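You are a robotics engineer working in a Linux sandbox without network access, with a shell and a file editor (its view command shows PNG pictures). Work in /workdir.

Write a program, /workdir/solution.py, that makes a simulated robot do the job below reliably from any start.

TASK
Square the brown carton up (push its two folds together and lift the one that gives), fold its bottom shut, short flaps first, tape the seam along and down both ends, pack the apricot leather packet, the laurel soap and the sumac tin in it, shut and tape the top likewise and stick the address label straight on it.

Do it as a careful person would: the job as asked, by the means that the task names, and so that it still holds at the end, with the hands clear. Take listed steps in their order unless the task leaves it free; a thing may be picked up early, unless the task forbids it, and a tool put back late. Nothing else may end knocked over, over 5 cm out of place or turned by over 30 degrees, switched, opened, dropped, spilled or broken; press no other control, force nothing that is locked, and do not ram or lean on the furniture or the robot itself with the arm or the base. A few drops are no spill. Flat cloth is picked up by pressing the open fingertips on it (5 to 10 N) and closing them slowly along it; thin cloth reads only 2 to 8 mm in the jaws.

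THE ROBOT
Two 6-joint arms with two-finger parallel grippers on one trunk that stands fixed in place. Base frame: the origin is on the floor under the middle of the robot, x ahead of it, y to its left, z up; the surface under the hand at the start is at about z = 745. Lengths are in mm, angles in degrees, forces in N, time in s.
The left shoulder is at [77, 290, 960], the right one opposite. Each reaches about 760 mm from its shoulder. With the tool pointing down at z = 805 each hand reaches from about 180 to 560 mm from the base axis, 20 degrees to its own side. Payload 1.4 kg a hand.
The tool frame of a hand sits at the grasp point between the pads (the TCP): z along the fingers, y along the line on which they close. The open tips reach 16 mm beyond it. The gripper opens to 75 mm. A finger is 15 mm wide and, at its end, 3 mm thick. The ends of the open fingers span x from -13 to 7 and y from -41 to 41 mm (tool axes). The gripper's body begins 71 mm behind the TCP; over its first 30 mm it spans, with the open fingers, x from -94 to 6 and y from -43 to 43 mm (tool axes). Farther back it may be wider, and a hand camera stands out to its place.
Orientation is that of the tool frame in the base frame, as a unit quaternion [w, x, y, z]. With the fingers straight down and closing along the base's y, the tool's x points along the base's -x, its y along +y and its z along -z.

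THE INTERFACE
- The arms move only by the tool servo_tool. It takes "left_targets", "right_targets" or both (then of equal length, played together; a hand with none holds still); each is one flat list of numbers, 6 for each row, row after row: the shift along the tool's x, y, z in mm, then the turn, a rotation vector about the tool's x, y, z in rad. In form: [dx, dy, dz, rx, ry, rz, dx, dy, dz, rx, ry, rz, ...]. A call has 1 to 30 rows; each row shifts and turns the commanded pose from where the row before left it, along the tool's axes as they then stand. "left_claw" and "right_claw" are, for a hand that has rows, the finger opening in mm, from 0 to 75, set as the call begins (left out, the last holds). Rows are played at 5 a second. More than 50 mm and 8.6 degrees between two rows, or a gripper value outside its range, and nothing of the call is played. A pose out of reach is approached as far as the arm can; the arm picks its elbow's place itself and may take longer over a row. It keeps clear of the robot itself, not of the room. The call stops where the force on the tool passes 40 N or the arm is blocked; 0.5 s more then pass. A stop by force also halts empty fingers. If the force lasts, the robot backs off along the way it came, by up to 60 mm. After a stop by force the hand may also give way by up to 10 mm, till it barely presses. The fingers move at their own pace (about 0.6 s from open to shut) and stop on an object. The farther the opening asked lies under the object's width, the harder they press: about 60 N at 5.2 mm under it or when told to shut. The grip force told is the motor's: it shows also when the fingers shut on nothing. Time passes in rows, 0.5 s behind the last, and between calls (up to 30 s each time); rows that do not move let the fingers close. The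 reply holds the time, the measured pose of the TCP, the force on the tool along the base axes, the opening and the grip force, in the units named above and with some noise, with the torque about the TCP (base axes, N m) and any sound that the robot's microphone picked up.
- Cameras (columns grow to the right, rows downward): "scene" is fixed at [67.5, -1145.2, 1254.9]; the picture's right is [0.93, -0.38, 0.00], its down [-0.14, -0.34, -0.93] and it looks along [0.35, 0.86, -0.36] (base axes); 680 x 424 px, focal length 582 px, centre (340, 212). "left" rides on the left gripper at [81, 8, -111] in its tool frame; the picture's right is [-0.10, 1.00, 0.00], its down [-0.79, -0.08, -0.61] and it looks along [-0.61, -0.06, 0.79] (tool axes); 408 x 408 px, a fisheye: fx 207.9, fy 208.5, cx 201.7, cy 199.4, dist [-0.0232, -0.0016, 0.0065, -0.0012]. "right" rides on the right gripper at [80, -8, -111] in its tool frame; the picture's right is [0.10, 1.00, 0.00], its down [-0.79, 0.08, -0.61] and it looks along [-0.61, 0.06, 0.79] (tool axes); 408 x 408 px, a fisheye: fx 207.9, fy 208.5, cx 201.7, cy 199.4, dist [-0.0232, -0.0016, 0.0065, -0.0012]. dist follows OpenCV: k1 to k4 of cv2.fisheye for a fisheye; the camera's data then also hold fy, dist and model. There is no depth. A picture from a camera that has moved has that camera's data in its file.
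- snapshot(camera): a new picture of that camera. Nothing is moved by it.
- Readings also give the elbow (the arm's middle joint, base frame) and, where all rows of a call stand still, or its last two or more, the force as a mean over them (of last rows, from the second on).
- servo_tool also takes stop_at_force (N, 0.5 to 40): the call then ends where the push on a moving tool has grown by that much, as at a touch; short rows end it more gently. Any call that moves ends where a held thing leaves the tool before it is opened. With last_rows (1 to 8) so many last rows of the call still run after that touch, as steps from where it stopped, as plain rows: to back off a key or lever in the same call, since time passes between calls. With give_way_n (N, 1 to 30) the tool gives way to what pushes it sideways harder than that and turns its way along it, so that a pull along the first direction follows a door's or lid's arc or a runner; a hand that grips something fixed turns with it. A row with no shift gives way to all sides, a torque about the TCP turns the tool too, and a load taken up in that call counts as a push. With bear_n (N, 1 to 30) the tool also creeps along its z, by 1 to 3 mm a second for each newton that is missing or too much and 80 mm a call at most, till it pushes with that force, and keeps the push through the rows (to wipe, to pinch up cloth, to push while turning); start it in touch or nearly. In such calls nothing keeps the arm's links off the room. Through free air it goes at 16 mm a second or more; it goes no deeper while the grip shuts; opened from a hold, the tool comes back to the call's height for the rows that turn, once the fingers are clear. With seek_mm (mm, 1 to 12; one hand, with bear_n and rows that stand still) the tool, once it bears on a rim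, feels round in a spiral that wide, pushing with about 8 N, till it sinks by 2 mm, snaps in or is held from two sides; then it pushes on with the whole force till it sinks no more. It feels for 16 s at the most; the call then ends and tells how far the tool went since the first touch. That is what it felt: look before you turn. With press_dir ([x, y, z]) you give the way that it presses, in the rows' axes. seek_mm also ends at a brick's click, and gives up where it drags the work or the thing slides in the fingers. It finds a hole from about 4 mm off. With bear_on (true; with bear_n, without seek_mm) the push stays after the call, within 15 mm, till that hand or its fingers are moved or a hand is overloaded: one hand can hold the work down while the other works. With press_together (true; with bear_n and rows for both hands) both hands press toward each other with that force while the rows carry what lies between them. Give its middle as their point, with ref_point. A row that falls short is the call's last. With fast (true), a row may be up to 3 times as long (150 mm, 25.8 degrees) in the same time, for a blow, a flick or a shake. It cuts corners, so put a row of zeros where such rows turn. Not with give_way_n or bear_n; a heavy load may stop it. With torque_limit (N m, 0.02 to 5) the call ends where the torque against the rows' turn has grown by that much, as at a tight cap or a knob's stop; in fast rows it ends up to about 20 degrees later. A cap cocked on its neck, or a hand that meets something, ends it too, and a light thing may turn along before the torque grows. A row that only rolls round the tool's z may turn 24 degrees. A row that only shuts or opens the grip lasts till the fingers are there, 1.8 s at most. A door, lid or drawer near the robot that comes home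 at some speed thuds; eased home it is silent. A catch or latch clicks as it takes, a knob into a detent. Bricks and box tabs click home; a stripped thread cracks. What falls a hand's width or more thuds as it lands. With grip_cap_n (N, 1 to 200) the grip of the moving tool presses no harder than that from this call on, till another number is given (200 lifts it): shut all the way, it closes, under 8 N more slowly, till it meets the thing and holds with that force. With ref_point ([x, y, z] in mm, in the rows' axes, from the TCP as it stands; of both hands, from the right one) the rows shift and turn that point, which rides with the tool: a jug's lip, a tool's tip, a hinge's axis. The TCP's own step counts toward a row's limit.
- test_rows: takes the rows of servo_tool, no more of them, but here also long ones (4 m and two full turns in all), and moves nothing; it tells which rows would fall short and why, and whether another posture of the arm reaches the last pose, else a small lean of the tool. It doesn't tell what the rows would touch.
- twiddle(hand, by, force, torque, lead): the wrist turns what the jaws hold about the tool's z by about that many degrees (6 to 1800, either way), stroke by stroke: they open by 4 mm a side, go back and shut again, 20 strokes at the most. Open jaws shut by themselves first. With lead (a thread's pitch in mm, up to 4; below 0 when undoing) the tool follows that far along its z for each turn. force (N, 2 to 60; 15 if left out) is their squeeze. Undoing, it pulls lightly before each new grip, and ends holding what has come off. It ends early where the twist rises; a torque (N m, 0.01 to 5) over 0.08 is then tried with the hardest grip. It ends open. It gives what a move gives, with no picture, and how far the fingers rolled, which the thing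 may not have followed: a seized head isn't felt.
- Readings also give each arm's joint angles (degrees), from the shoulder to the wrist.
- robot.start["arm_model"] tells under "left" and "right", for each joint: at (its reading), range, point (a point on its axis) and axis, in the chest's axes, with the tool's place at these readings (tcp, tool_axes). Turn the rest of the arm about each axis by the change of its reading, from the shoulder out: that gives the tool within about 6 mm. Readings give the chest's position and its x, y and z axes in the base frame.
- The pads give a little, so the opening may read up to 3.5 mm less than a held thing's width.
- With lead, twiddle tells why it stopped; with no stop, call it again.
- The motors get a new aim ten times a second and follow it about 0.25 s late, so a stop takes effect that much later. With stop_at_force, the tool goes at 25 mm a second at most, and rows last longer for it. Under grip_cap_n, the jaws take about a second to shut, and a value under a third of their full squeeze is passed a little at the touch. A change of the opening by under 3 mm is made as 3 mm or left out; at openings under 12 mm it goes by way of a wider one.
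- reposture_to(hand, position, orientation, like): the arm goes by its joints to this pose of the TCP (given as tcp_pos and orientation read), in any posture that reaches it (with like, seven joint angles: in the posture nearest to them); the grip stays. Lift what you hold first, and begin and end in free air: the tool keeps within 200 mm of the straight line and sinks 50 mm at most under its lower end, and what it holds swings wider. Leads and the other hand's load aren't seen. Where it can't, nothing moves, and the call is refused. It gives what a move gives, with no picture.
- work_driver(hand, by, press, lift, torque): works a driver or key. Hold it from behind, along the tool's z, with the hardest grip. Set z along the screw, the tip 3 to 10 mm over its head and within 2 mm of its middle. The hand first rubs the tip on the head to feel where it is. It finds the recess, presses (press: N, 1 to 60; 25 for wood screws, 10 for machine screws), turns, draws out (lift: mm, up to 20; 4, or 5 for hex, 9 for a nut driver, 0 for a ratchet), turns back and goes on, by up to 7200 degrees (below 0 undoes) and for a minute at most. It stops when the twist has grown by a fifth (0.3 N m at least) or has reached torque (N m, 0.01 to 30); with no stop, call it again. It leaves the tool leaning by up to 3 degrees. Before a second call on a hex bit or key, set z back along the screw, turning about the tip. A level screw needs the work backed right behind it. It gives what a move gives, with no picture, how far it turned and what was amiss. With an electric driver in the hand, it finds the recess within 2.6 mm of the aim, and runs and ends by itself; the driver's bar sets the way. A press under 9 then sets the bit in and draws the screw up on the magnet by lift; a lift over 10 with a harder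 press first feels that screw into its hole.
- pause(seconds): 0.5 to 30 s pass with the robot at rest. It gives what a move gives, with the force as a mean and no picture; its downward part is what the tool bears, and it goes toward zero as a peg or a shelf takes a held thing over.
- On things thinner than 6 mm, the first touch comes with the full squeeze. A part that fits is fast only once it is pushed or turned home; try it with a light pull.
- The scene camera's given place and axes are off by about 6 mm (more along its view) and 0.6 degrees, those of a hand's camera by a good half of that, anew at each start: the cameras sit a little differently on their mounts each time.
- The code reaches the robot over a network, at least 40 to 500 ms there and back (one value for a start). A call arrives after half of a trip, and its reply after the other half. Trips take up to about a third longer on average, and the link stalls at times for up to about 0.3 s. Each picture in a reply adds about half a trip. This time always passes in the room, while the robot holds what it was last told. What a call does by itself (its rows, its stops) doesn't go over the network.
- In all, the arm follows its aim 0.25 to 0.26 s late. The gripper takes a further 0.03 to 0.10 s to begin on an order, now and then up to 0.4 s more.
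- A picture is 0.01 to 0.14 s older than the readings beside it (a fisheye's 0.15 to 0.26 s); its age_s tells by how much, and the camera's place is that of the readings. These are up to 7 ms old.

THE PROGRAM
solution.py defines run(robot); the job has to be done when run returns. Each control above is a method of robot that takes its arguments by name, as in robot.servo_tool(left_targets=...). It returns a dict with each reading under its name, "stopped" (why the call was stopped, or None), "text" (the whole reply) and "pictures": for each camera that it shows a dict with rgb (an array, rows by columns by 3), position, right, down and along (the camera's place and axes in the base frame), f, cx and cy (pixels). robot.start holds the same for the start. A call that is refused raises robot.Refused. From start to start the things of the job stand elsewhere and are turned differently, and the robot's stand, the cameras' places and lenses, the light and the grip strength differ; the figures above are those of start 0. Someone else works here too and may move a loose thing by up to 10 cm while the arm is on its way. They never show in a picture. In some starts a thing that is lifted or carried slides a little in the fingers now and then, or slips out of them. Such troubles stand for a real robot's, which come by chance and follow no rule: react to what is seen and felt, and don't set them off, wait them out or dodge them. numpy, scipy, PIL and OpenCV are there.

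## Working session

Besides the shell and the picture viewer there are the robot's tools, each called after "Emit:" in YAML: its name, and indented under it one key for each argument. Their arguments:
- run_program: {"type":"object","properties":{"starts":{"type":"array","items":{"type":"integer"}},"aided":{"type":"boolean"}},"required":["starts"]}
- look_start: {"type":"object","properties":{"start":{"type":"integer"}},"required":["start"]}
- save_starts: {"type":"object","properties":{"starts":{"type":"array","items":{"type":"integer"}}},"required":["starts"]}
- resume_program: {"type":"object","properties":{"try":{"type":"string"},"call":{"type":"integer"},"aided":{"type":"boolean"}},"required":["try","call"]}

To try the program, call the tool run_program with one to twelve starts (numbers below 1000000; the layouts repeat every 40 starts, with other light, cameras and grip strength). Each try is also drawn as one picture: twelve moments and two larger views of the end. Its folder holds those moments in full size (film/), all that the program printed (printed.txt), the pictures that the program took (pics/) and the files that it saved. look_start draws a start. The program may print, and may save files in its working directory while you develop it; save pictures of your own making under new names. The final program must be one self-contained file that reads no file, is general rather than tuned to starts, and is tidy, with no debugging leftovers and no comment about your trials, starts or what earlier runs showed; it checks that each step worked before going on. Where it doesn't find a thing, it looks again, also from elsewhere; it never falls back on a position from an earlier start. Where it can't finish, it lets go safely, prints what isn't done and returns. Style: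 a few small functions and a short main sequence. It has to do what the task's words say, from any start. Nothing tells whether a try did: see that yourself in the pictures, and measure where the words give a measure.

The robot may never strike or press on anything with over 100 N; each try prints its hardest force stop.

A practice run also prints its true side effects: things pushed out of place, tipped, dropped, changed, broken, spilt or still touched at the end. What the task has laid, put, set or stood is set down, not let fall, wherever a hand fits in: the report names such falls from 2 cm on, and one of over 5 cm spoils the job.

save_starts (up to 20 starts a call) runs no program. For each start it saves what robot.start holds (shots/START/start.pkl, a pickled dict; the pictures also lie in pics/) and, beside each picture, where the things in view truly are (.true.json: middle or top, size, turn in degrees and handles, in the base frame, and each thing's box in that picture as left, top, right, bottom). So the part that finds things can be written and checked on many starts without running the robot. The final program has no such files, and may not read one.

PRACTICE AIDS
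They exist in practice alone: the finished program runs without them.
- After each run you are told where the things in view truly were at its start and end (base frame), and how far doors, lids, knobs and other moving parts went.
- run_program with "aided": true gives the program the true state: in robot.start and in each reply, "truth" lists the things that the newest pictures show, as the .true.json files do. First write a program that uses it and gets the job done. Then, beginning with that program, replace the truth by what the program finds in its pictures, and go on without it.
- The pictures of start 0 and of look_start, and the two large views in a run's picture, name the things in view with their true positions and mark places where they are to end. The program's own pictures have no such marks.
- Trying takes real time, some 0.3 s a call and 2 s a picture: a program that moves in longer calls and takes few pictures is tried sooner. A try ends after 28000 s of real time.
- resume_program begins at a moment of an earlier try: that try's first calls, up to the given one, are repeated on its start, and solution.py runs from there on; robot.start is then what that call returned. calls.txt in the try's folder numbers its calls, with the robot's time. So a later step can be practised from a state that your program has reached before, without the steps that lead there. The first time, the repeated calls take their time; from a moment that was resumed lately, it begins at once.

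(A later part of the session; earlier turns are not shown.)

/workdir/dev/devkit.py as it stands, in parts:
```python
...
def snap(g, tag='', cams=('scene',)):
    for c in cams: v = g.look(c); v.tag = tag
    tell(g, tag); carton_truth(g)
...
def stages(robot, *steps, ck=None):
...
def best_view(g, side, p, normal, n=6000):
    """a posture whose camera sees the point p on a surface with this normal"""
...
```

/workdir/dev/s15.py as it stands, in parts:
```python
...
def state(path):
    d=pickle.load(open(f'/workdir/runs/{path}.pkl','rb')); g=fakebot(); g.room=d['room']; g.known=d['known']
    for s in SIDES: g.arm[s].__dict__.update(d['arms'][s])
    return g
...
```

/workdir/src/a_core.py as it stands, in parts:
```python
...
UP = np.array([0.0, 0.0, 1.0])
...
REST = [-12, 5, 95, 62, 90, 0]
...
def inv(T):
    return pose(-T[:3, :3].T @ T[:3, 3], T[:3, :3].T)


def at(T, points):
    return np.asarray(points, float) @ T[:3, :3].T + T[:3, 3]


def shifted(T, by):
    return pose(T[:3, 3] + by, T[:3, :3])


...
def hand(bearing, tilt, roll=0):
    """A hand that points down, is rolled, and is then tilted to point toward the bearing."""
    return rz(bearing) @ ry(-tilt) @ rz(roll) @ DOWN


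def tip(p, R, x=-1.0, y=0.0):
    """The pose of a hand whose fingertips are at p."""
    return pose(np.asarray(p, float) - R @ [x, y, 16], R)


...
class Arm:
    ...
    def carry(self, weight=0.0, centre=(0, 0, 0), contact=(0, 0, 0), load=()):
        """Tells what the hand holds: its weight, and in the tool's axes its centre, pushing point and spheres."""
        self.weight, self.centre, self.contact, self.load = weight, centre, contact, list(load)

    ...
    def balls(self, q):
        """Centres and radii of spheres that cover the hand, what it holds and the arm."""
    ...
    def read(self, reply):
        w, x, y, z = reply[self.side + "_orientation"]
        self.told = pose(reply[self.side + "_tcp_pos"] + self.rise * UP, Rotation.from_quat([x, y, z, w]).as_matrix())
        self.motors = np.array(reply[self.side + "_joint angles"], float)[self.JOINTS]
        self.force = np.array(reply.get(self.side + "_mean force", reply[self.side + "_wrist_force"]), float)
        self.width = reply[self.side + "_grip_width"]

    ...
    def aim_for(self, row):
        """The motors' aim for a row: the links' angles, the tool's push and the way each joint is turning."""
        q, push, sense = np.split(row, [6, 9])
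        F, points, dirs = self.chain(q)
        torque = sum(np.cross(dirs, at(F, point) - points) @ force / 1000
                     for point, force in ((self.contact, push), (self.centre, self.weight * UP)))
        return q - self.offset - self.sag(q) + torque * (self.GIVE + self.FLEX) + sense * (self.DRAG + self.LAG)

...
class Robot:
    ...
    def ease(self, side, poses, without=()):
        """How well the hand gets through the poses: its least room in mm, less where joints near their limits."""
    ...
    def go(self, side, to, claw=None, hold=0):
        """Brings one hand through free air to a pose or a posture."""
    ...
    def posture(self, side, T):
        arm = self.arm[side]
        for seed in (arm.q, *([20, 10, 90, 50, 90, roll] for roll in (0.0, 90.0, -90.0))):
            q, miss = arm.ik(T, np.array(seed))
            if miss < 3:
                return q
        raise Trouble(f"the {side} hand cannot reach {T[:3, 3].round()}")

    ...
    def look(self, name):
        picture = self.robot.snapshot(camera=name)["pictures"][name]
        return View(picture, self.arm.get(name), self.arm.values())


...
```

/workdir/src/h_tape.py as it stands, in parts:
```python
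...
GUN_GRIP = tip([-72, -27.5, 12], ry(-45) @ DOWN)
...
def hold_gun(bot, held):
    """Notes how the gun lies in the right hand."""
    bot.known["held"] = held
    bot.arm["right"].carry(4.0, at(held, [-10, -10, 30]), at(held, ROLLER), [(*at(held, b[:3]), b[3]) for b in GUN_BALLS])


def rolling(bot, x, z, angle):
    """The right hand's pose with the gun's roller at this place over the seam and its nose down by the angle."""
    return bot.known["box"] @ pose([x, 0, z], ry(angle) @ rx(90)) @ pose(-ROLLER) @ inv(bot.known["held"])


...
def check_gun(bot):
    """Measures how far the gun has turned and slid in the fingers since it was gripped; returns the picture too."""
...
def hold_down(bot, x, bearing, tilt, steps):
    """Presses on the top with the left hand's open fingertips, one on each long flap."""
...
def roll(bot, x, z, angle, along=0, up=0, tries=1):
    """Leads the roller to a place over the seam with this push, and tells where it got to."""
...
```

```bash
cd /workdir; cat src/f_square.py src/g_fold.py
```

```text
# ---------------------------------------------------------------- squaring the carton up

def facing(C, bearing, tilt, roll=0):
    """A hand's orientation, with its bearing counted from the way the lying carton's top points."""
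    return C[:3, :3] @ hand(90 + bearing, tilt, roll)


def see_flat(bot):
    C = bot.known["carton"]
    views = [peek(bot, side, at(C, [u, -20, 0]), 300) for side, u in zip(SIDES, (-30, 190))]
    C, score, quality = find(views, "carton", near=C[:2, 3], reach=(330, 400))
    if score < 0.8 or quality < 0.35:
        raise Trouble("the flat carton is not to be seen")
    note(bot, "carton", pose([*C[:2, 3], TABLE], C[:3, :3]))
    return bot.known["carton"]


def roomy_place(bot, C):
    """The place near C where the flat carton lies within easy reach and has room beside its folds."""
    rim = outline([lying(75, 0, 10, 370, 262, 0)])[0]
    folds = [[-124, 0, 10], [-140, 0, 80], [275, 0, 10], [290, 0, 70]]
    best = (-np.inf, C)
    for x, dy, yaw in itertools.product(range(440, 521, 10), range(-90, 91, 10), range(-105, -74, 5)):
        T = pose([x, C[1, 3] + dy, TABLE], rz(yaw))
        room = bot.spaces(at(T, np.vstack([folds, rim])), ("table", "carton"))
        score = min(room[4:].min(), 12) * 3 + np.minimum(room[:4], [22, 50, 22, 50]).sum()
        score -= 0.2 * abs(x - 480) + 0.5 * abs(yaw + 90) + 0.03 * abs(T[1, 3] - 40)
        score -= max(325 - at(T, [125, -143, 0])[0], 0)
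        best = max(best, (score, T), key=lambda pair: pair[0])
    return best[1]


def slide_flat(bot, C, to):
    """Presses on the flat carton with both hands and slides it."""
    def hands(T, z):
        return {side: tip(at(T, [u, -20, z]), hand(bot.arm[side].bearing(at(C, [u, 0, 0])) / 2, 20))
                for side, u in zip(SIDES, (-30, 190))}

    bot.meet(**hands(C, 50), claws=(50, 50))
    bot.move(**hands(C, 11), speed=60)
    bot.move(**hands(C, 11), left_push=-4 * UP, right_push=-4 * UP, hold=1)
    ways = {side: hands(to, 0)[side][:3, 3] - T[:3, 3] for side, T in hands(C, 0).items()}
    drag = {side + "_push": 3.2 * way / max(np.linalg.norm(way), 15) - 4 * UP for side, way in ways.items()}
    bot.move(**hands(blend(C, to, 0.15), 11), **drag, speed=30)
    bot.move(**hands(to, 11), speed=40, hold=2)
    bot.move(**hands(to, 11), left_push=0 * UP, right_push=0 * UP, hold=1)
    bot.move(**hands(to, 60))
    note(bot, "carton", to)


def lay_out(bot):
    """Slides the flat carton to where both hands can work on it."""
    to = roomy_place(bot, bot.known["carton"])
    for _ in range(3):
        C = see_flat(bot)
        off, turned = gap(C, to)
        if off < 12 and turned < 4:
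            return
        slide_flat(bot, C, to)
    see_flat(bot)


def pinch_back_flap(bot, C):
    """Hooks a finger under the upper long flap where it overhangs, pinches it and bends it up."""
    def hook(v, z, opening=28, tilt=48):
        R = facing(C, 15, tilt, -90)
        return tip(at(C, [125, v, z]), R, y=-np.sign(R[2, 1]) * (opening / 2 + 1.5))

    def press(z):
        return tip(at(C, [70, 5, z]), facing(C, -25, 25))

    right = bot.arm["right"]
    bot.meet(press(50), hook(-143, 45), (50, 28))
    bot.move(left=press(22), right=hook(-143, 12))
    bot.move(left=press(9), right=hook(-143, -2), speed=30)
    bot.move(left=press(9), right=hook(-143, -2), left_push=-20 * UP, right_push=-2 * UP, hold=2)
    z = right.true()[2, 3] - hook(-143, 0)[2, 3]
    bot.move(right=hook(-142, z + 2), right_push=0 * UP, speed=20)
    bot.move(right=hook(-126, z + 2), speed=20)
    bot.move(right=hook(-123, z + 7), right_push=6 * C[:3, 1], speed=10)
    bot.move(right=hook(-123, z + 12, 4), right_claw=0, right_push=4 * C[:3, 1] + 2 * UP, speed=15, hold=3)
    print("z", z, "width", right.width)
    for angle in (15, 30, 45, 60):
        along, normal = rx(-angle) @ [0, -1, 0], C[:3, :3] @ rx(-angle) @ UP
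        bot.move(right=hook(-55.5 + 68 * along[1], z + 6 + 68 * along[2], 4, min(48, 90 - angle)),
                 right_push=5 * normal, speed=15)
    return z


def crack_open(bot):
    """Lifts the upper wall by its flap, so that the folds are no longer dead flat."""
    def grip(depth, corner=0):
        p = [125, -55.5, z + 9] + rx(-44) @ [0, -depth, 0] + ry(-corner) @ [150, 0, 0] - [150, 0, 0]
        return tip(at(C, p), facing(C, 5, 46, -90))

    def fold(height):
        return tip(at(C, [-104, -40, height]), C[:3, :3] @ rz(90) @ rx(-25) @ hand(0, 10))

    C = bot.known["carton"]
    z = pinch_back_flap(bot, C)
    bot.move(right=grip(68), right_push=0 * UP, speed=20)
    bot.grip("right", 14)
    bot.move(right=grip(40), speed=30)
    print("deep", bot.grip("right", 0))
    bot.move(left=back(bot.arm["left"].goal, 30), left_push=0 * UP, left_claw=0)
    bot.move(left=[fold(40), fold(15)])
    bot.move(left=fold(5), left_push=-6 * UP, speed=30)
    for corner in (15, 30, 48):
        bot.move(right=grip(40, corner), right_push=2 * C[:3, :3] @ ry(-corner) @ UP, speed=30)
    snap(bot, "lifted")
    bot.move(right=grip(40, 18), right_push=0 * UP, speed=40)
    bot.grip("right", 30)
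    bot.move(right=back(bot.arm["right"].goal, 50), left=fold(60), left_push=0 * UP, speed=60)
    see_tube(bot, C, 7)


def see_tube(bot, C, corner, spread=8):
    """Measures where the carton lies on its front wall, how far it is open and how far its flap is bent."""
    def model(x):
        return panels(tube(moved(C, x), corner + x[4]), (0, 0, -29 + x[5], 0), (0, 0, 0, 0), corner + x[4])

    bot.room["carton"] = model(np.zeros(6))
    views = [peek(bot, side, at(tube(C, corner), [u, 0, 90]), 300) for side, u in zip(SIDES, (-60, 60))]
    x, quality = fit(views, model, (spread, spread, spread / 2, 2, spread / 2, 8))
    bot.known.update(carton=moved(C, x * [1, 1, 1, 0, 0, 0]), corner=corner + x[4], bent=-29 + x[5])
    bot.room["carton"] = model(x)
    return quality


def push_folds(bot):
    """Pushes the two folds together and lifts the right one over, far enough for the walls to stay square."""
    def left(u, z, lean):
        return tip(at(C, [u, 0, z]), C[:3, :3] @ ry(-lean) @ hand(90, 10))

    def right(corner, lean, slide=0.0):
        R = C[:3, :3] @ ry(-lean) @ hand(90, 15)
        edge = [110 + slide + BOARD * np.sin(np.radians(corner)), 5, BOARD + 2] + ry(-corner) @ [150, 0, 0]
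        return pose(at(C, edge) - R @ [-1, 4.5, -2], R)

    C, start = bot.known["carton"], bot.known["corner"]
    bot.meet(left(-126, 40, 5), shifted(right(start, 10, 14), 45 * UP), (0, 0))
    bot.move(left=left(-124, 0, 5), right=right(start, 10, 12), speed=40)
    bot.move(left=left(-114, 1, 5), right=right(start, 10), speed=20)
    for corner, force, lean, over in ((start + 2, 7, 5, 10), (20, 9, 5, 12), (40, 7, 5, 18), (65, 5.3, 15, 28),
                                      (92, 4.7, 35, 38)):
        push = force * C[:3, :3] @ unit(ry(-corner) @ [150, 0, 0] + [220, 0, 0])
        slide = 130 * (1 - np.cos(np.radians(corner))) * (corner > 30)
        bot.move(left=left(slide - 114, 1 if corner < 30 else 4, lean), right=right(corner, over, slide),
                 left_push=push * [1, 1, 0], right_push=-push, speed=40)
        snap(bot, corner)
    bot.move(left=left(slide - 114, 4, 35), right=right(96, 40, slide), left_push=0 * UP,
             right_push=-3.5 * C[:3, 0] - 8 * UP, speed=10)
    bot.move(left=[left(slide - 150, 50, 35), left(slide - 270, 190, 25)])
    for corner, side, down in ((110, 1.8, 8), (130, 1, 7), (148, 0, 6)):
        bot.move(right=right(corner, 40, slide), right_push=-side * C[:3, 0] - down * UP, speed=40, hold=2)
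    snap(bot, "over")
    bot.move(right=[right(corner, 40, slide) for corner in (130, 110, 90)], right_push=0 * UP, speed=60)
    bot.move(right=shifted(right(90, 30, slide + 30), 30 * UP))
    see_tube(bot, C @ pose([slide - 30, 0, 0]), 89, 16)


# ---------------------------------------------------------------- standing the carton up and folding its flaps

def pinch(F, skew, depth, along=0.0, camera=-1):
    """The pose of a hand that holds the flap F from above; its camera is on this side, its tips lean the other way."""
    z = ry(camera * skew) @ -UP
    return F @ tip([along, -BOARD / 2, depth], axes(z, [camera, 0, 0]))


def note_box(bot, B, upper, lower=None, corner=None):
    known = bot.known
    known.update(box=B, upper=np.array(upper, float), lower=known["lower"] if lower is None else lower,
                 corner=known["corner"] if corner is None else corner)
    bot.room["carton"] = panels(B, known["upper"], known["lower"], known["corner"])


def see_box(bot, sides=SIDES, spread=8, bend=6):
    """Measures where the carton stands, how square it is and how its upper flaps stand."""
    def model(x):
        return panels(moved(B, x), upper + x[5:], lower, corner + x[4])

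    B, upper, lower, corner = (bot.known[key] for key in ("box", "upper", "lower", "corner"))
    views = look_round(bot, at(B, [0, 0, 50]), sides)
    x, quality = fit(views, model, (spread, spread, spread / 2, 2, 4, *[bend] * 4))
    note_box(bot, moved(B, x), upper + x[5:], corner=corner + x[4])
    return quality


def stand_up(bot):
    """Takes the carton by its bent flap and stands it on its top flaps, bottom up."""
    def holding(B, sag=0):
        return pinch(flap(B, "left", bent - sag, corner), 38, 38)

    corner, bent = bot.known["corner"], bot.known["bent"]
    start, end = tube(bot.known["carton"], corner), pose([385, -78, TABLE + 130.5], rz(14))
    bot.meet(back(holding(start), 70), REST, (50, None))
    bot.move(left=holding(start), speed=60)
    print("grip", bot.grip("left", 0, 6, grip_cap_n=30))
    bot.arm["left"].carry(0.8, at(inv(holding(start)), start[:3, 3]))
    way, turns = [], [heading(B[:3, 0]) for B in (start, end)]
    for s in np.linspace(0, 1, 9):
        B = pose(blend(start, end, s)[:3, 3] + np.sin(np.pi * s) * np.array([-40, 60, 0]),
                 rz(turns[0] + s ** 1.5 * (turns[1] - turns[0])) @ rx(90 - 90 * s))
        B[2, 3] = TABLE + 30 + np.abs(B[2, :3]) @ [114, 79, 131]
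        way.append(holding(B, 4 * s))
    bot.move(left=way, speed=100, spin=25, hold=3)
    bot.move(left=shifted(holding(end, 2), 3 * UP), speed=30)
    bot.arm["left"].carry()
    bot.move(left=shifted(holding(end), 2 * UP), hold=2)
    bot.grip("left", 40, grip_cap_n=200)
    bot.move(left=back(holding(end), 60))
    note_box(bot, end, (0, 0, bent, 0), (0, 0, 0, 0))
    see_box(bot)


def hold_flap(bot, name, skew, camera, along=0):
    """Pinches an upper flap with the left hand, to keep the carton in its place."""
    B, upper, corner = (bot.known[key] for key in ("box", "upper", "corner"))
    grip = pinch(flap(B, name, upper[WALLS.index(name)], corner), skew, 41, along, camera)
    bot.meet(back(grip, 60), REST, (34, None))
    bot.move(left=grip, speed=60)
    if bot.grip("left", 0, 5) < 1.5:
        raise Trouble(f"the {name} flap is not between the fingers")


def let_go(bot, side, width=34, away=60):
    bot.move(**{side: bot.arm[side].goal, side + "_push": 0 * UP})
    bot.grip(side, width)
    bot.move(**{side: back(bot.arm[side].goal, away)})
    bot.arm[side].carry()


def error(arm):
    """How far the point where the hand pushes lies from where it is meant to be."""
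    return at(arm.true(), arm.contact) - at(arm.goal, arm.contact)


def bend(bot, side, name, turns, play=0):
    """Pushes a flap inward while the other hand holds the carton, keeps it there till it has set, and lets it back.

    The turns are the hand's bearing, tilt and roll at the start, half way and at the end. A short flap is pushed with
    shut fingers and folded far enough to spring back to level; a long one is pushed with one finger's pad.
    """
    def touch(angle):
        R = B[:3, :3] @ hand(*(np.interp(angle, [0, to / 2, to], values) for values in zip(*turns)))
        slack = play * np.clip((100 - angle) / 20, -1, 1) * np.clip(angle / 15, 0, 1) * B[:3, 0]
        return shifted(touching(flap(B, name, angle, corner), R, 56, 9 * short, finger, opening), give + slack)

    def press(angle, aside=0):
        """Tells by how many degrees the flap lags."""
        F, force = flap(B, name, angle, corner), np.interp(angle - upper[k], [0, 22, 90, 155], [0, 4.6, 4.6, 3.6])
        down = np.interp(angle, [-10, 15, 50], [0, 1.5 if short else 3, 0])
        push = F[:3, :3] @ [aside, -force * (1 if short else 1.5) - more, -down]
        if holder.width < 10:
            holder.contact = at(inv(holder.goal), at(touch(angle), pusher.contact))
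        if not bot.move(**{side: touch(angle), side + "_push": push, other(side): holder.goal,
                           other(side) + "_push": -push * [0.8, 0.8, 0]}, speed=45):
            raise Trouble(f"the {name} flap does not fold")
        moved_by = error(holder) * [1, 1, 0] - give
        give[:] += 0.7 * moved_by
        lag = (error(pusher) - moved_by) @ F[:3, 1]
        print(f"{angle:.0f}:{lag:.0f}", end=" ")
        return lag

    B, corner, upper = (bot.known[key] for key in ("box", "corner", "upper"))
    pusher, holder, k, more, give = bot.arm[side], bot.arm[other(side)], WALLS.index(name), 0, np.zeros(3)
    short, to, opening, finger = (True, 158, 0, 0) if k < 2 else (False, 90, 28, 1 if side == "left" else -1)
    pusher.carry(contact=(-1, finger * opening / 2, 14))
    if pusher.width < 10 and gap(pusher.goal, touch(upper[k]))[0] < 40:
        bot.grip(side, opening)
    else:
        bot.go(side, back(touch(upper[k] - 10), 35), opening)
    bot.move(**{side: touch(upper[k] - 10)}, speed=60)
    for angle in [*np.linspace(upper[k] + 10, to, int((to - upper[k]) / 14)), to]:
        lag = press(angle)
        for aside in (2.5, -2.5, 4, -4):
            if 93 < angle < 125 and lag > 9:
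                lag = press(angle, aside)
        more = np.clip(more + 0.08 * lag, -1.5, 2)
    bot.robot.pause(seconds=25)
    upper[k] = 0.6 * to
    note_box(bot, B, upper)
    way = [touch(angle) for angle in np.linspace(to, 0.6 * to - 12, 5)]
    bot.move(**{side: way[1], other(side): holder.goal}, left_push=0 * UP, right_push=0 * UP, speed=60)
    bot.move(**{side: way[2:] + [shifted(way[-1], 25 * UP)]}, speed=80)
    pusher.carry()
    snap(bot, "free")


def fold_short(bot):
    hold_flap(bot, "near", 44, 1, 18)
    bend(bot, "right", "far", [(4, 50, 0), (13, 19, 0), (0, 18, 0)])
    let_go(bot, "left")
    hold_flap(bot, "left", 20, -1)
    bend(bot, "right", "near", [(0, 10, 0)] * 3, play=4)


def fold_long(bot):
    bend(bot, "right", "right", [(45, 32, -42)] * 3)
    B = bot.known["box"]
    stop = tip(at(B, [0, -85, 43]), B[:3, :3] @ hand(90, 37))
    bot.arm["right"].carry(contact=(-8, 0, 8))
    bot.go("right", shifted(stop, -25 * B[:3, 1]), 70)
    bot.move(right=stop, speed=50)
    bend(bot, "left", "left", [(-45, 30, 42)] * 3)
    bot.move(right=shifted(stop, -25 * B[:3, 1]))
    bot.arm["right"].carry()
    print(see_box(bot), bot.known["upper"], bot.known["corner"])
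```

```bash
cd /workdir; cat src/h_tape.py dev/devkit.py dev/e34.py; cat dev/s17.py; cat dev/go.sh dev/mk.sh
```

```text
# ---------------------------------------------------------------- taping

ROLLER = np.array([103, -59, 34.0])
GUN_BALLS = [(0, 0, 34, 56), (103, -59, 22, 13), (103, -59, 46, 13), (70, -35, 12, 22), (70, -35, 45, 20),
             *[(x, -27.5, 32, 20) for x in (-90, -120, -150, -172)]]
HOLD = 22
GUN_GRIP = tip([-72, -27.5, 12], ry(-45) @ DOWN)


def see(bot, side, name, distance=260):
    """Looks for a thing where it was last seen."""
    T = bot.known[name]
    views = [peek(bot, side, T[:3, 3], distance, rolls) for rolls in ((40, 20, 0), (-40, -20, 0))]
    T, score, quality = find(views, name, near=T[:2, 3], reach=(260, 260))
    print(name, T[:3, 3], heading(T[:3, 0]), score, quality)
    note(bot, name, pose([*T[:2, 3], TABLE], T[:3, :3]))
    return T


def hold_gun(bot, held):
    """Notes how the gun lies in the right hand."""
    bot.known["held"] = held
    bot.arm["right"].carry(4.0, at(held, [-10, -10, 30]), at(held, ROLLER), [(*at(held, b[:3]), b[3]) for b in GUN_BALLS])


def rolling(bot, x, z, angle):
    """The right hand's pose with the gun's roller at this place over the seam and its nose down by the angle."""
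    return bot.known["box"] @ pose([x, 0, z], ry(angle) @ rx(90)) @ pose(-ROLLER) @ inv(bot.known["held"])


def handle_rim(view):
    """The outline of the gun's red handle, whose end fills the middle of the right camera's picture."""
    red = cv2.morphologyEx(np.uint8(shades(view)[..., 0] > 0.4), cv2.MORPH_OPEN, np.ones((5, 5)))
    rims = [rim for rim in cv2.findContours(red, cv2.RETR_EXTERNAL, cv2.CHAIN_APPROX_NONE)[0] if len(rim) > 250]
    if not rims or view.opening < 15:
        raise Trouble("the tape gun is not in the hand")
    return max(rims, key=cv2.contourArea)


def check_gun(bot):
    """Measures how far the gun has turned and slid in the fingers since it was gripped; returns the picture too."""
    def slid(x):
        return pose(R=ry(x[0] - 1)) @ held @ pose([x[1] - 1, 0, 0])

    def misfit(x):
        return [cv2.pointPolygonTest(rim, uv, True) for uv in view.pixels(at(view.hand @ slid(x), points)).tolist()]

    view, (held, points), x = bot.look("right"), bot.known["gripped"], np.ones(2)
    rim = handle_rim(view)
    view.covered = [cv2.convexHull(rim)]
    for scale in (20, 2):
        x = least_squares(misfit, x, loss="cauchy", f_scale=scale, diff_step=0.05).x
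    print("slid", x - 1)
    hold_gun(bot, slid(x))
    return abs(x[0] - 1), view


def lift_gun(bot):
    G = see(bot, "right", "gun")
    bot.go("right", shifted(G @ GUN_GRIP, 60 * UP), 50)
    bot.settle("right", shifted(G @ GUN_GRIP, 35 * UP))
    bot.move(right=G @ GUN_GRIP, speed=50, hold=2)
    bot.grip("right", 0, 7)
    view = bot.look("right")
    eye, held = inv(G) @ view.T, inv(view.hand) @ G
    rays = view.bearings(handle_rim(view)[::6, 0]) @ eye[:3, :3].T
    bot.known["gripped"] = held, rays * (-182 - eye[0, 3]) / rays[:, :1] + eye[:3, 3]
    hold_gun(bot, held)
    del bot.room["gun"]
    bot.move(right=shifted(G @ GUN_GRIP, 90 * UP), speed=60)
    bot.go("right", shifted(rolling(bot, 60, 50, 50), -170 * bot.known["box"][:3, 1]), hold=2)


def take_gun(bot):
    """Takes the gun by its handle and stands it up; takes it anew if it turns in the fingers."""
    lift_gun(bot)
    for _ in range(3):
        if check_gun(bot)[0] < 2:
            return
        put_gun(bot)
        lift_gun(bot)


def put_gun(bot):
    """Lays the gun back where it lay."""
    G, arm = bot.known["gun"], bot.arm["right"]
    bot.go("right", shifted(G @ inv(bot.known["held"]), 70 * UP), hold=2)
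    check_gun(bot)
    down = G @ inv(bot.known["held"])
    bot.move(right=shifted(down, 15 * UP), speed=50, hold=2)
    snap(bot, "over")
    bot.move(right=shifted(down, 2 * UP), speed=20, hold=1)
    arm.carry()
    bot.move(right=down, hold=3)
    snap(bot, "down")
    bot.grip("right", 50)
    bot.move(right=shifted(down, 70 * UP), speed=80)
    note(bot, "gun", G)


def hold_down(bot, x, bearing, tilt, steps):
    """Presses on the top with the left hand's open fingertips, one on each long flap."""
    def on(z):
        return tip(at(B, [x, 0, z]), B[:3, :3] @ hand(bearing, tilt), x=4)

    B = bot.known["box"]
    bot.go("left", on(steps[0][0] + 25), 75)
    bot.arm["left"].carry(contact=(4, 0, 16))
    for z, force in steps:
        bot.move(left=on(z), left_push=-force * UP, speed=30, hold=1)
    note_box(bot, B, [90] * 4)


def lift_off(bot):
    left = bot.arm["left"]
    bot.move(left=left.goal, left_push=0 * UP, hold=1)
    bot.move(left=[shifted(left.goal, bot.known["box"][:3, :3] @ by) for by in ([0, 0, 25], [0, 130, 35])], speed=80)
    left.carry()


def roll(bot, x, z, angle, along=0, up=0, tries=1):
    """Leads the roller to a place over the seam with this push, and tells where it got to."""
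    B, left, right, off = bot.known["box"], bot.arm["left"], bot.arm["right"], np.zeros(3)
    brace = dict(left=left.goal, left_push=B[:3, :3] @ [-0.4 * along, 0, -HOLD]) if left.push.any() else {}
    for _ in range(tries):
        aim = shifted(rolling(bot, x, z, angle), B[:3, :3] @ [-off[0], bot.known["aside"], -off[2]])
        if not bot.move(right=aim, right_push=B[:3, :3] @ [along, 0, up], speed=30, spin=15, hold=2, **brace):
            raise Trouble("the tape gun is stuck")
        got = at(inv(B) @ right.true(), right.contact)
        bot.known["aside"] = np.clip(bot.known["aside"] - 0.7 * got[1], -25, 25)
        off = (got - [x, 0, z]) * [along == 0, 0, up == 0] * 0.8
        print(bot.robot.n, np.array([x, z, angle]), got, right.felt() @ B[:3, :3])
    return got


def lay_tape(bot, where, way):
    """Presses the roller along the way, and listens for the tape coming off its roll."""
    bot.heard = ""
    for x, z, angle, along, up in way:
        got = roll(bot, x, z, angle, along, up, 2 if up == 0 else 1)
        if np.abs(got - [x, 0, z]).max() > 22:
            raise Trouble(f"the roller has lost {where}")
    if "rip" not in bot.heard:
        print(f"no tape is laid on {where}")


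def see_seam(bot):
    """Measures the carton from the hand that holds the gun, so that the arm's errors drop out."""
    def model(x):
        return panels(moved(B, x), [90] * 4, bot.known["lower"], bot.known["corner"])

    B = bot.known["box"]
    x, quality = fit([check_gun(bot)[1]], model, (7, 7, 1.5, 5))
    if quality < 0.3:
        raise Trouble("the seam is not to be seen")
    note_box(bot, moved(B, x), [90] * 4)


def tape_far_end(bot):
    hold_down(bot, -72, -50, 31, ((100, 0), (86, 5), (74, 9), (63, 13), (60, HOLD)))
    bot.go("right", rolling(bot, 160, 10, 66), hold=3)
    see_seam(bot)
    roll(bot, 138, 4, 73, tries=2)
    end = roll(bot, 126, 4, 76, -2, tries=2)[0]
    lay_tape(bot, "the far end", [(end - 3, z, angle, -5.5, 0) for z, angle in ((4, 76), (26, 72), (46, 68))])
    snap(bot, "far")
    roll(bot, end, 52, 65, -1)
    roll(bot, end + 2, 76, 62)
    return end - 11.5


def tape_seam(bot, edge):
    for x in np.arange(edge - 12, edge - 40, -9):
        roll(bot, x, 80, 61, tries=2)
        top = roll(bot, x, 71, 60, up=-2)[2]
        if top > 62:
            break
    lay_tape(bot, "the top", [(x, top, 60, -1, -7), (x - 22, top, 60, -1.5, -9)])
    lift_off(bot)
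    check_gun(bot)
    lay_tape(bot, "the top", [(x, top, angle, -0.5, -7.5) for x, angle in ((40, 50), (-30, 42), (-101, 42))])
    return top - 11.5


def tape_near_end(bot, top):
    hold_down(bot, 35, -70, 45, ((63, 0), (60, HOLD)))
    roll(bot, -108, top + 12, 41, up=-2)
    for x in (-130, -140, -150):
        roll(bot, x, top + 10, 40)
        if roll(bot, x, top - 9, 39)[2] < top + 3:
            break
    end = roll(bot, -127, top - 9, 39, 1.5, tries=2)[0]
    lay_tape(bot, "the near end", [(end + 2, top - down, angle, 5.5, 0) for down, angle in ((9, 39), (30, 39), (51, 40))])
    snap(bot, "near")
    bot.heard = ""
    roll(bot, end - 4, top - 53, 43)
    roll(bot, end - 4, top - 86, 46, tries=2)
    for out, angle in ((2, 52), (4, 57), (6, 62), (9, 68)):
        if "snap" not in bot.heard:
            roll(bot, end - out, top - 86, angle, 2)
    roll(bot, end - 25, top - 80, angle)
    snap(bot, "cut")
    lift_off(bot)


def tape(bot):
    """Rolls one strip up the far wall, along the seam and down the near wall, and cuts it."""
    bot.known["aside"] = 0
    tape_near_end(bot, tape_seam(bot, tape_far_end(bot)))

# ---- development only
import pickle, os, time
np.set_printoptions(precision=1, suppress=True, linewidth=200)
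class Spy:
    """counts calls, logs replies"""
    def __init__(s, robot): s.r = robot; s.start = robot.start; s.n = 0; s.log = []; s.last = {}; s.Refused = getattr(robot, 'Refused', Exception)
    def __getattr__(s, name):
        def call(**a):
            r = getattr(s.r, name)(**a); s.n += 1; s.last = r
            s.log.append((s.n, name, {k: v for k, v in r.items() if k != 'pictures'}))
            if r.get('stopped') or 'out of reach' in r['text']: print('  call', s.n, 'STOP', r['stopped'] or [l for l in r['text'].split('\n') if 'reach' in l])
            for l in r['text'].split('\n'):
                if 'sound' in l or 'heard' in l or 'microphone' in l: print('  call', s.n, l)
            return r
        return call
VIEWS = []
_look = Robot.look
def _spy_look(self, name):
    v = _look(self, name); v.n = self.robot.n; v.name = name; v.truth = self.robot.last.get('truth'); v.hands = {s: a.true() for s, a in self.arm.items()}
    if v.arm: v.motors, v.sense, v.aim = v.arm.motors, v.arm.sense, v.arm.aim
    VIEWS.append(v); return v
Robot.look = _spy_look
_send = Robot.send
def _spy_send(self, steps, options):
    ok = _send(self, steps, options); self.robot.log[-1][2]['sent'] = {s: a.sent for s, a in self.arm.items()}
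    return ok
Robot.send = _spy_send
def view_dict(v):
    d = dict(v.__dict__); d['arm'] = v.arm.side if v.arm else None; return d
def dump(g):
    pickle.dump(dict(views=[view_dict(v) for v in VIEWS], log=g.robot.log, arms={s: a.__dict__ for s, a in g.arm.items()}), open('log.pkl', 'wb'))
def checkpoint(g, name, **state):
    pickle.dump(dict(n=g.robot.n, arms={s: dict(a.__dict__) for s, a in g.arm.items()}, state=state, room=g.room, known=g.known), open(f'ck_{name}.pkl', 'wb'))
    print('checkpoint', name, 'at call', g.robot.n)
def fix_arm(a):
    a.twist = np.zeros((6, 4, 4)); a.twist[:, :3, :3] = np.cross(np.eye(3), a.axis[:, None]); a.twist[:, :3, 3] = np.cross(a.point, a.axis)
    a.load = getattr(a, 'load', []); a.rise = getattr(a, 'rise', 0.); a.tint = getattr(a, 'tint', np.array([.24, .36, 4.58]))
def restore(robot, path):
    d = pickle.load(open(path, 'rb')); g = Robot.__new__(Robot); g.robot = Spy(robot); g.robot.n = d['n']; g.reply = robot.start; g.arm = {}; g.heard = ''
    g.room = Robot(robot).room if 'arm_model' in robot.start else Robot(type('S', (), dict(start=pickle.load(open('/workdir/shots/0/start.pkl', 'rb'))))).room
    g.room.update(d.get('room', {})); g.known = d.get('known', {})
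    for s in SIDES:
        g.arm[s] = Arm.__new__(Arm); g.arm[s].push = np.zeros(3); g.arm[s].sense = np.zeros(6); g.arm[s].carry(); g.arm[s].__dict__.update(d['arms'][s])
        fix_arm(g.arm[s])
        if 'aim' not in d['arms'][s]: g.arm[s].aim = g.arm[s].aim_for(g.arm[s].row())
    return g, d['state']
def tell(g, tag=''):
    out = [tag]
    for s, a in g.arm.items():
        out.append(f"{s[0]} {a.true()[:3,3].round()} e{(a.true()[:3,3]-a.goal[:3,3]).round()} a{gap(a.true(),a.goal)[1]:.0f} F{a.force.round()} w{a.width:.0f}")
    print(g.robot.n, *out)
SHORT = {'back bottom flap': 'Bb', 'front bottom flap': 'Fb', 'left bottom flap': 'Lb', 'right bottom flap': 'Rb', 'back top flap': 'Bt', 'front top flap': 'Ft', 'left top flap': 'Lt', 'right top flap': 'Rt', 'left wall': 'L', 'right wall': 'R', 'back wall': 'B'}
KNOWN = {}
def carton_truth(g, tag=''):
    out = []
    for t in g.robot.last.get('truth') or []:
        KNOWN[t['name']] = t
        n = t['name'].replace('brown carton', '').strip()
        if n in SHORT: out.append(f"{SHORT[n]}{t['now']:.0f}")
        elif n == '': out.append(f"C{np.array(t['centre']).astype(int)}y{t['yaw']:.0f}t{t.get('tilt')}")
    print('   ', tag, *sorted(out))
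def snap(g, tag='', cams=('scene',)):
    for c in cams: v = g.look(c); v.tag = tag
    tell(g, tag); carton_truth(g)
def tip_at(g, s, x=-1.0, y=0.0): return at(g.arm[s].true(), [x, y, 16])

def aim(g, side, eye, target, up=(1, 0, 0), off=22):
    """tool pose whose camera is at eye and has the target 'off' degrees above the picture's centre"""
    z = unit(np.subtract(target, eye)); R = axes(z, -np.asarray(up, float)) @ ry(37.6 - off)
    return pose(np.asarray(eye, float) - R @ [81, 8 if side == 'left' else -8, -111], R)
def tell(g, tag=''):
    out = [tag]
    for s, a in g.arm.items():
        if s in QUIET: continue
        out.append(f"{s[0]} {at(a.true(), a.contact).round()} e{(at(a.true(), a.contact)-at(a.goal, a.contact)).round()} a{gap(a.true(),a.goal)[1]:.0f} P{a.felt()} w{a.width:.0f}")
    print(g.robot.n, *out)
QUIET = set()
def carton_truth(g, tag='', seen={}):
    out = []
    for t in g.robot.last.get('truth') or []:
        KNOWN[t['name']] = t
        n = t['name'].replace('brown carton', '').strip()
        if n in SHORT: k, s = SHORT[n], f"{t['now']:.0f}"
        elif n == '' or 'tray' not in n and n != 'inside': k, s = n[-5:] or 'C', f"{np.array(t['centre']).astype(int)}y{t['yaw']:.0f}t{t.get('tilt')}"
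        else: continue
        if seen.get(k) != s.replace('-0', '0'): out.append(k + s)
        seen[k] = s.replace('-0', '0')
    if out: print('   ', tag, *sorted(out))
_fit = fit
def fit(views, model, spread):
    x, q = _fit(views, model, spread); FITS.append(([v.n for v in views], model(x), model(0 * x)))
    if VERBOSE: print('      fit', [v.n for v in views][-4:], x, round(q, 2))
    return x, q
FITS = []; VERBOSE = True
_dump = dump
def dump(g):
    _dump(g); pickle.dump(FITS, open('fits.pkl', 'wb'))
def stages(robot, *steps, ck=None):
    global VERBOSE
    g = restore(robot, f'/workdir/runs/{ck}.pkl')[0] if ck else Robot(Spy(robot))
    try:
        for step in steps:
            VERBOSE = step is not survey
            step(g); checkpoint(g, step.__name__); tell(g); carton_truth(g)
    except Trouble as e:
        print('TROUBLE', e); snap(g, 'trouble')
    finally: dump(g)
def best_view(g, side, p, normal, n=6000):
    """a posture whose camera sees the point p on a surface with this normal"""
    arm = g.arm[side]; lo, hi = arm.limits(); rng = np.random.default_rng(0); sgn = 1 if side == 'left' else -1
    def score(q):
        F = arm.chain(q)[0]; eye = F[:, :3, :3] @ [81, 8 * sgn, -111] + F[:, :3, 3]; d = p - eye; dist = np.linalg.norm(d, axis=1); d /= dist[:, None]
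        loc = np.einsum('nij,ni->nj', F[:, :3, :3], d); off = np.degrees(np.arccos(loc @ unit([-.2, 0, .98])))
        return np.minimum(-(d @ normal), .8) / np.maximum(dist, 150) * 200 - np.maximum(off - 18, 0) * .02 - np.maximum(30 - g.clearance(side, q), 0) * .05
    q = rng.uniform(np.maximum(lo + 6, [-60, -50, 25, -80, 0, -115]), np.minimum(hi - 6, [80, 80, 160, 85, 180, 115]), (n, 6)); s = score(q)
    for sc in (10, 6, 3, 2):
        q = np.clip(np.repeat(q[np.argsort(-s)[:10]], 100, 0) + rng.normal(0, sc, (1000, 6)), np.maximum(lo + 6, [-90, -90, 25, -90, -90, -115]), hi - 6); s = score(q)
    print('view score', s.max().round(2), q[s.argmax()].round()); return q[s.argmax()]
def inspect(g):
    B = g.known['box']; g.go('right', REST)
    for p, n in (((-113, 0, 30), (-1, 0, 0)), ((0, 0, 59), (0, 0, 1)), ((113, 0, 30), (1, 0, 0))):
        g.go('left', best_view(g, 'left', at(B, p), B[:3, :3] @ n), hold=3); g.look('left')
    snap(g, 'end')
_hd = hold_down
def hold_down(g, *a):
    _hd(g, *a); B = g.known['box']; L = g.arm['left']; p = L.push.copy()
    for f in (0, 3.5, -3.5, 0) * (a[0] < 0):
        g.move(left=L.goal, left_push=p + f * B[:3, 0], hold=3); print('hold', f, at(inv(B) @ L.true(), L.contact), L.felt() @ B[:3, :3])
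def regrip(g): held, pts = g.known['gripped']; g.known['gripped'] = held, at(inv(held), pts); check_gun(g)
def run(robot): stages(robot, regrip, tape, put_gun, inspect, ck='067_start14/ck_take_gun')
from s15 import *
g=state('067_start14/ck_take_gun'); L,R=g.arm['left'],g.arm['right']; hold_gun(g,inv(GUN_GRIP)); B=g.known['box']
NAMES=['cam','stalk','stalk']+['cyl']*3+['body']*6+['fing']*12
def closest(ql,qr):
    w=R.load; R.load=[]; a,ra=L.balls(ql); b,rb=R.balls(qr); R.load=w
    d=np.linalg.norm(a[0][:,None]-b[0],axis=-1)-ra[:,None]-rb; i,j=np.unravel_index(d.argmin(),d.shape); N=NAMES+['j5']+[f'fore{k}' for k in range(7)]+['up']*4
    return f'{d.min():.0f} {N[i]}-{N[j]}'
def aim(a,T,push):
    q=g.posture(a.side,T); return a.aim_for(np.r_[q,push,np.zeros(6)])+a.offset
L.carry(contact=(4,0,16)); L.width=75
for x,bear,tilt in ((-72,-50,31),(-85,-50,31),(-85,-35,33),(-85,-62,33)):
  T=tip(at(B,[x,0,60]),B[:3,:3]@hand(bear,tilt),x=4); print(x,bear,tilt)
  for p,f in (((100,81,61),0),((98,71,60),-8),((98,71,66),-8),((78,71,60),-9)):
    qr=aim(R,rolling(g,*p),f*UP)
    print('  ',p,[closest(aim(L,shifted(T,B[:3,:3]@d),k*UP),qr) for d,k in (([0,0,0],-22),([0,0,0],0),([-10,10,15],0),([0,0,25],0))])
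#!/bin/bash
# go.sh exp.py start : build + dry run
cd /workdir; rm -f v/a.png; dev/mk.sh $1; python3 dev/dry.py ${2:-14} > /tmp/dry.txt 2>&1; grep -E "DRY|TROUBLE" /tmp/dry.txt | cut -c1-160 | head -${3:-14}; grep -A40 Traceback /tmp/dry.txt | grep -v '\^\^' | tail -9 | cut -c1-200; echo built
#!/bin/bash
# mk.sh exp.py : solution.py = src + devkit + experiment
cd /workdir; cat src/[a-y]_*.py dev/devkit.py "$@" > solution.py
```

```bash
cd /workdir/dev; cat s15.py | head -40; cat > s18.py <<'E'
from s15 import *
g=state('067_start14/ck_take_gun'); L,R=g.arm['left'],g.arm['right']; hold_gun(g,inv(GUN_GRIP)); B=g.known['box']
NAMES=['cam','stalk','stalk']+['cyl']*3+['body']*6+['fing']*12
def closest(ql,qr):
    w=R.load; R.load=[]; a,ra=L.balls(ql); b,rb=R.balls(qr); R.load=w
    d=np.linalg.norm(a[0][:,None]-b[0],axis=-1)-ra[:,None]-rb; i,j=np.unravel_index(d.argmin(),d.shape); N=NAMES+['j5']+[f'fore{k}' for k in range(7)]+['up']*4
    return f'{d.min():.0f} {N[i]}-{N[j]}'
def aim(a,T,push):
    q=g.posture(a.side,T); return a.aim_for(np.r_[q,push,np.zeros(6)])+a.offset
L.carry(contact=(4,0,16)); L.width=75
for x,bear,tilt in ((-85,-40,31),(-92,-40,31),(-92,-25,31),(-92,-55,31)):
  T=tip(at(B,[x,0,60]),B[:3,:3]@hand(bear,tilt),x=4); print(x,bear,tilt, g.ease('left',[T],('carton','right')))
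  for p,f in (((90,71,66),-9),((78,71,66),-9),((68,71,66),-9),((68,71,72),-9)):
    qr=aim(R,rolling(g,*p),f*UP)
    print('  ',p,round(g.ease('right',[rolling(g,*p)],('carton','left'))),[closest(aim(L,shifted(T,B[:3,:3]@d),k*UP),qr) for d,k in (([0,0,0],-22),([0,0,0],0),([-10,10,12],0),([-20,60,20],0))])
E
python3 s18.py
```

```text
from util import *
def state(path):
    d=pickle.load(open(f'/workdir/runs/{path}.pkl','rb')); g=fakebot(); g.room=d['room']; g.known=d['known']
    for s in SIDES: g.arm[s].__dict__.update(d['arms'][s])
    return g
def margin(a,q): lo,hi=a.limits(); return np.minimum(q-lo,hi-q).min()
if __name__=='__main__':
  g=state('067_start14/ck_take_gun'); L,R=g.arm['left'],g.arm['right']; hold_gun(g,inv(GUN_GRIP))
  for B,lo in ((g.known['box'],[0]*4),(pose([437,-70,TABLE+59.3],rz(14)),[90]*4)):
    g.known['lower']=lo; note_box(g,B,[90]*4)
    for name,path,xs in (('far',[(160,10,62),(126,6,75),(125,48,66),(100,75,52),(80,71,50)],(-70,-50,-30)),('near',[(-101,71,42),(-130,60,40),(-125,5,40),(-145,-14,68)],(-10,20,50))):
        qs=[]
        for p in path:
            T=rolling(g,*p)
            try: q=g.posture('right',T)
            except Trouble: q=R.ik(T,qs[-1])[0]; print('miss',p,R.ik(T,qs[-1])[1])
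            qs.append(q); R.q=q
        print(name,[round(margin(R,q)) for q in qs])
        for bear,tilt in ((-52,45),(-70,45),(-90,45),(-70,35),(-110,45)):
          out=[]
          for x in xs:
            L.width=75; T=tip(at(B,[x,0,61]),B[:3,:3]@hand(bear,tilt),x=4)
            try: L.q=g.posture('left',T)
            except Trouble: out.append('no'); continue
            out.append(f"{x}: m{margin(L,L.q):.0f} {(g.apart('right',np.array(qs))+10).round().astype(int)}")
          print('  ',bear,tilt,*out)
-85 -40 31 100.24759682034401
   (90, 71, 66) 64 ['100 j5-fing', '60 body-fing', '65 body-fing', '90 body-fing']
   (78, 71, 66) 67 ['90 j5-fing', '50 body-fing', '55 body-fing', '79 body-fing']
   (68, 71, 66) 68 ['82 j5-fing', '41 body-fing', '45 body-fing', '70 body-fing']
   (68, 71, 72) 34 ['106 j5-fing', '64 body-fing', '68 body-fing', '90 body-fing']
-92 -40 31 99.27890363684996
   (90, 71, 66) 64 ['106 j5-fing', '65 body-fing', '70 body-fing', '96 body-fing']
   (78, 71, 66) 67 ['96 j5-fing', '56 body-fing', '61 body-fing', '85 body-fing']
   (68, 71, 66) 68 ['88 j5-fing', '47 body-fing', '52 body-fing', '76 body-fing']
   (68, 71, 72) 34 ['112 j5-fing', '70 body-fing', '75 body-fing', '97 body-fing']
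-92 -25 31 89.62421681558274
   (90, 71, 66) 64 ['107 fore0-body', '69 body-fing', '75 body-fing', '99 body-fing']
   (78, 71, 66) 67 ['97 fore0-body', '58 body-fing', '64 body-fing', '90 body-fing']
   (68, 71, 66) 68 ['89 fore0-body', '50 body-fing', '55 body-fing', '82 body-fing']
   (68, 71, 72) 34 ['111 fore0-body', '72 body-fing', '78 body-fing', '102 body-fing']
-92 -55 31 103.3130001319868
   (90, 71, 66) 64 ['100 j5-fing', '62 body-fing', '67 body-fing', '92 body-fing']
   (78, 71, 66) 67 ['91 j5-fing', '54 body-fing', '58 body-fing', '82 body-fing']
   (68, 71, 66) 68 ['83 j5-fing', '47 body-fing', '51 body-fing', '73 body-fing']
   (68, 71, 72) 34 ['106 j5-fing', '69 body-fing', '73 body-fing', '94 body-fing']
```

```bash
cd /workdir; python3 - <<'E'
import re
p='src/h_tape.py'; s=open(p).read()
s=s.replace("hold_down(bot, -72, -50, 31, ((100","hold_down(bot, -85, -40, 31, ((100")
s=s.replace("for by in ([0, 0, 25], [0, 130, 35])]","for by in ([-10, 10, 14], [-20, 140, 35])]")
s=s.replace("""        roll(bot, x, 80, 61, tries=2)
        top = roll(bot, x, 71, 60, up=-2)[2]""","""        roll(bot, x, 80, 65, tries=2)
        top = roll(bot, x, 71, 65, up=-2)[2]""")
s=s.replace("[(x, top, 60, -1, -7), (x - 22, top, 60, -1.5, -9)]","[(x, top, 65, -1, -7), (x - 28, top, 66, -1.5, -9)]")
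s=s.replace("roll(bot, end + 2, 76, 62)","roll(bot, end + 2, 76, 64)")
open(p,'w').write(s)
E
cat > dev/e35.py <<'E'
def inspect(g):
    B = g.known['box']; g.go('right', REST)
    for p, n in (((-113, 0, 30), (-1, 0, 0)), ((0, 0, 59), (0, 0, 1)), ((113, 0, 30), (1, 0, 0))):
        g.go('left', best_view(g, 'left', at(B, p), B[:3, :3] @ n), hold=3); g.look('left')
    snap(g, 'end')
def regrip(g): held, pts = g.known['gripped']; g.known['gripped'] = held, at(inv(held), pts); check_gun(g)
def run(robot): stages(robot, regrip, tape, put_gun, inspect, ck='067_start14/ck_take_gun')
E
dev/go.sh dev/e35.py 14
```

```text
built
```

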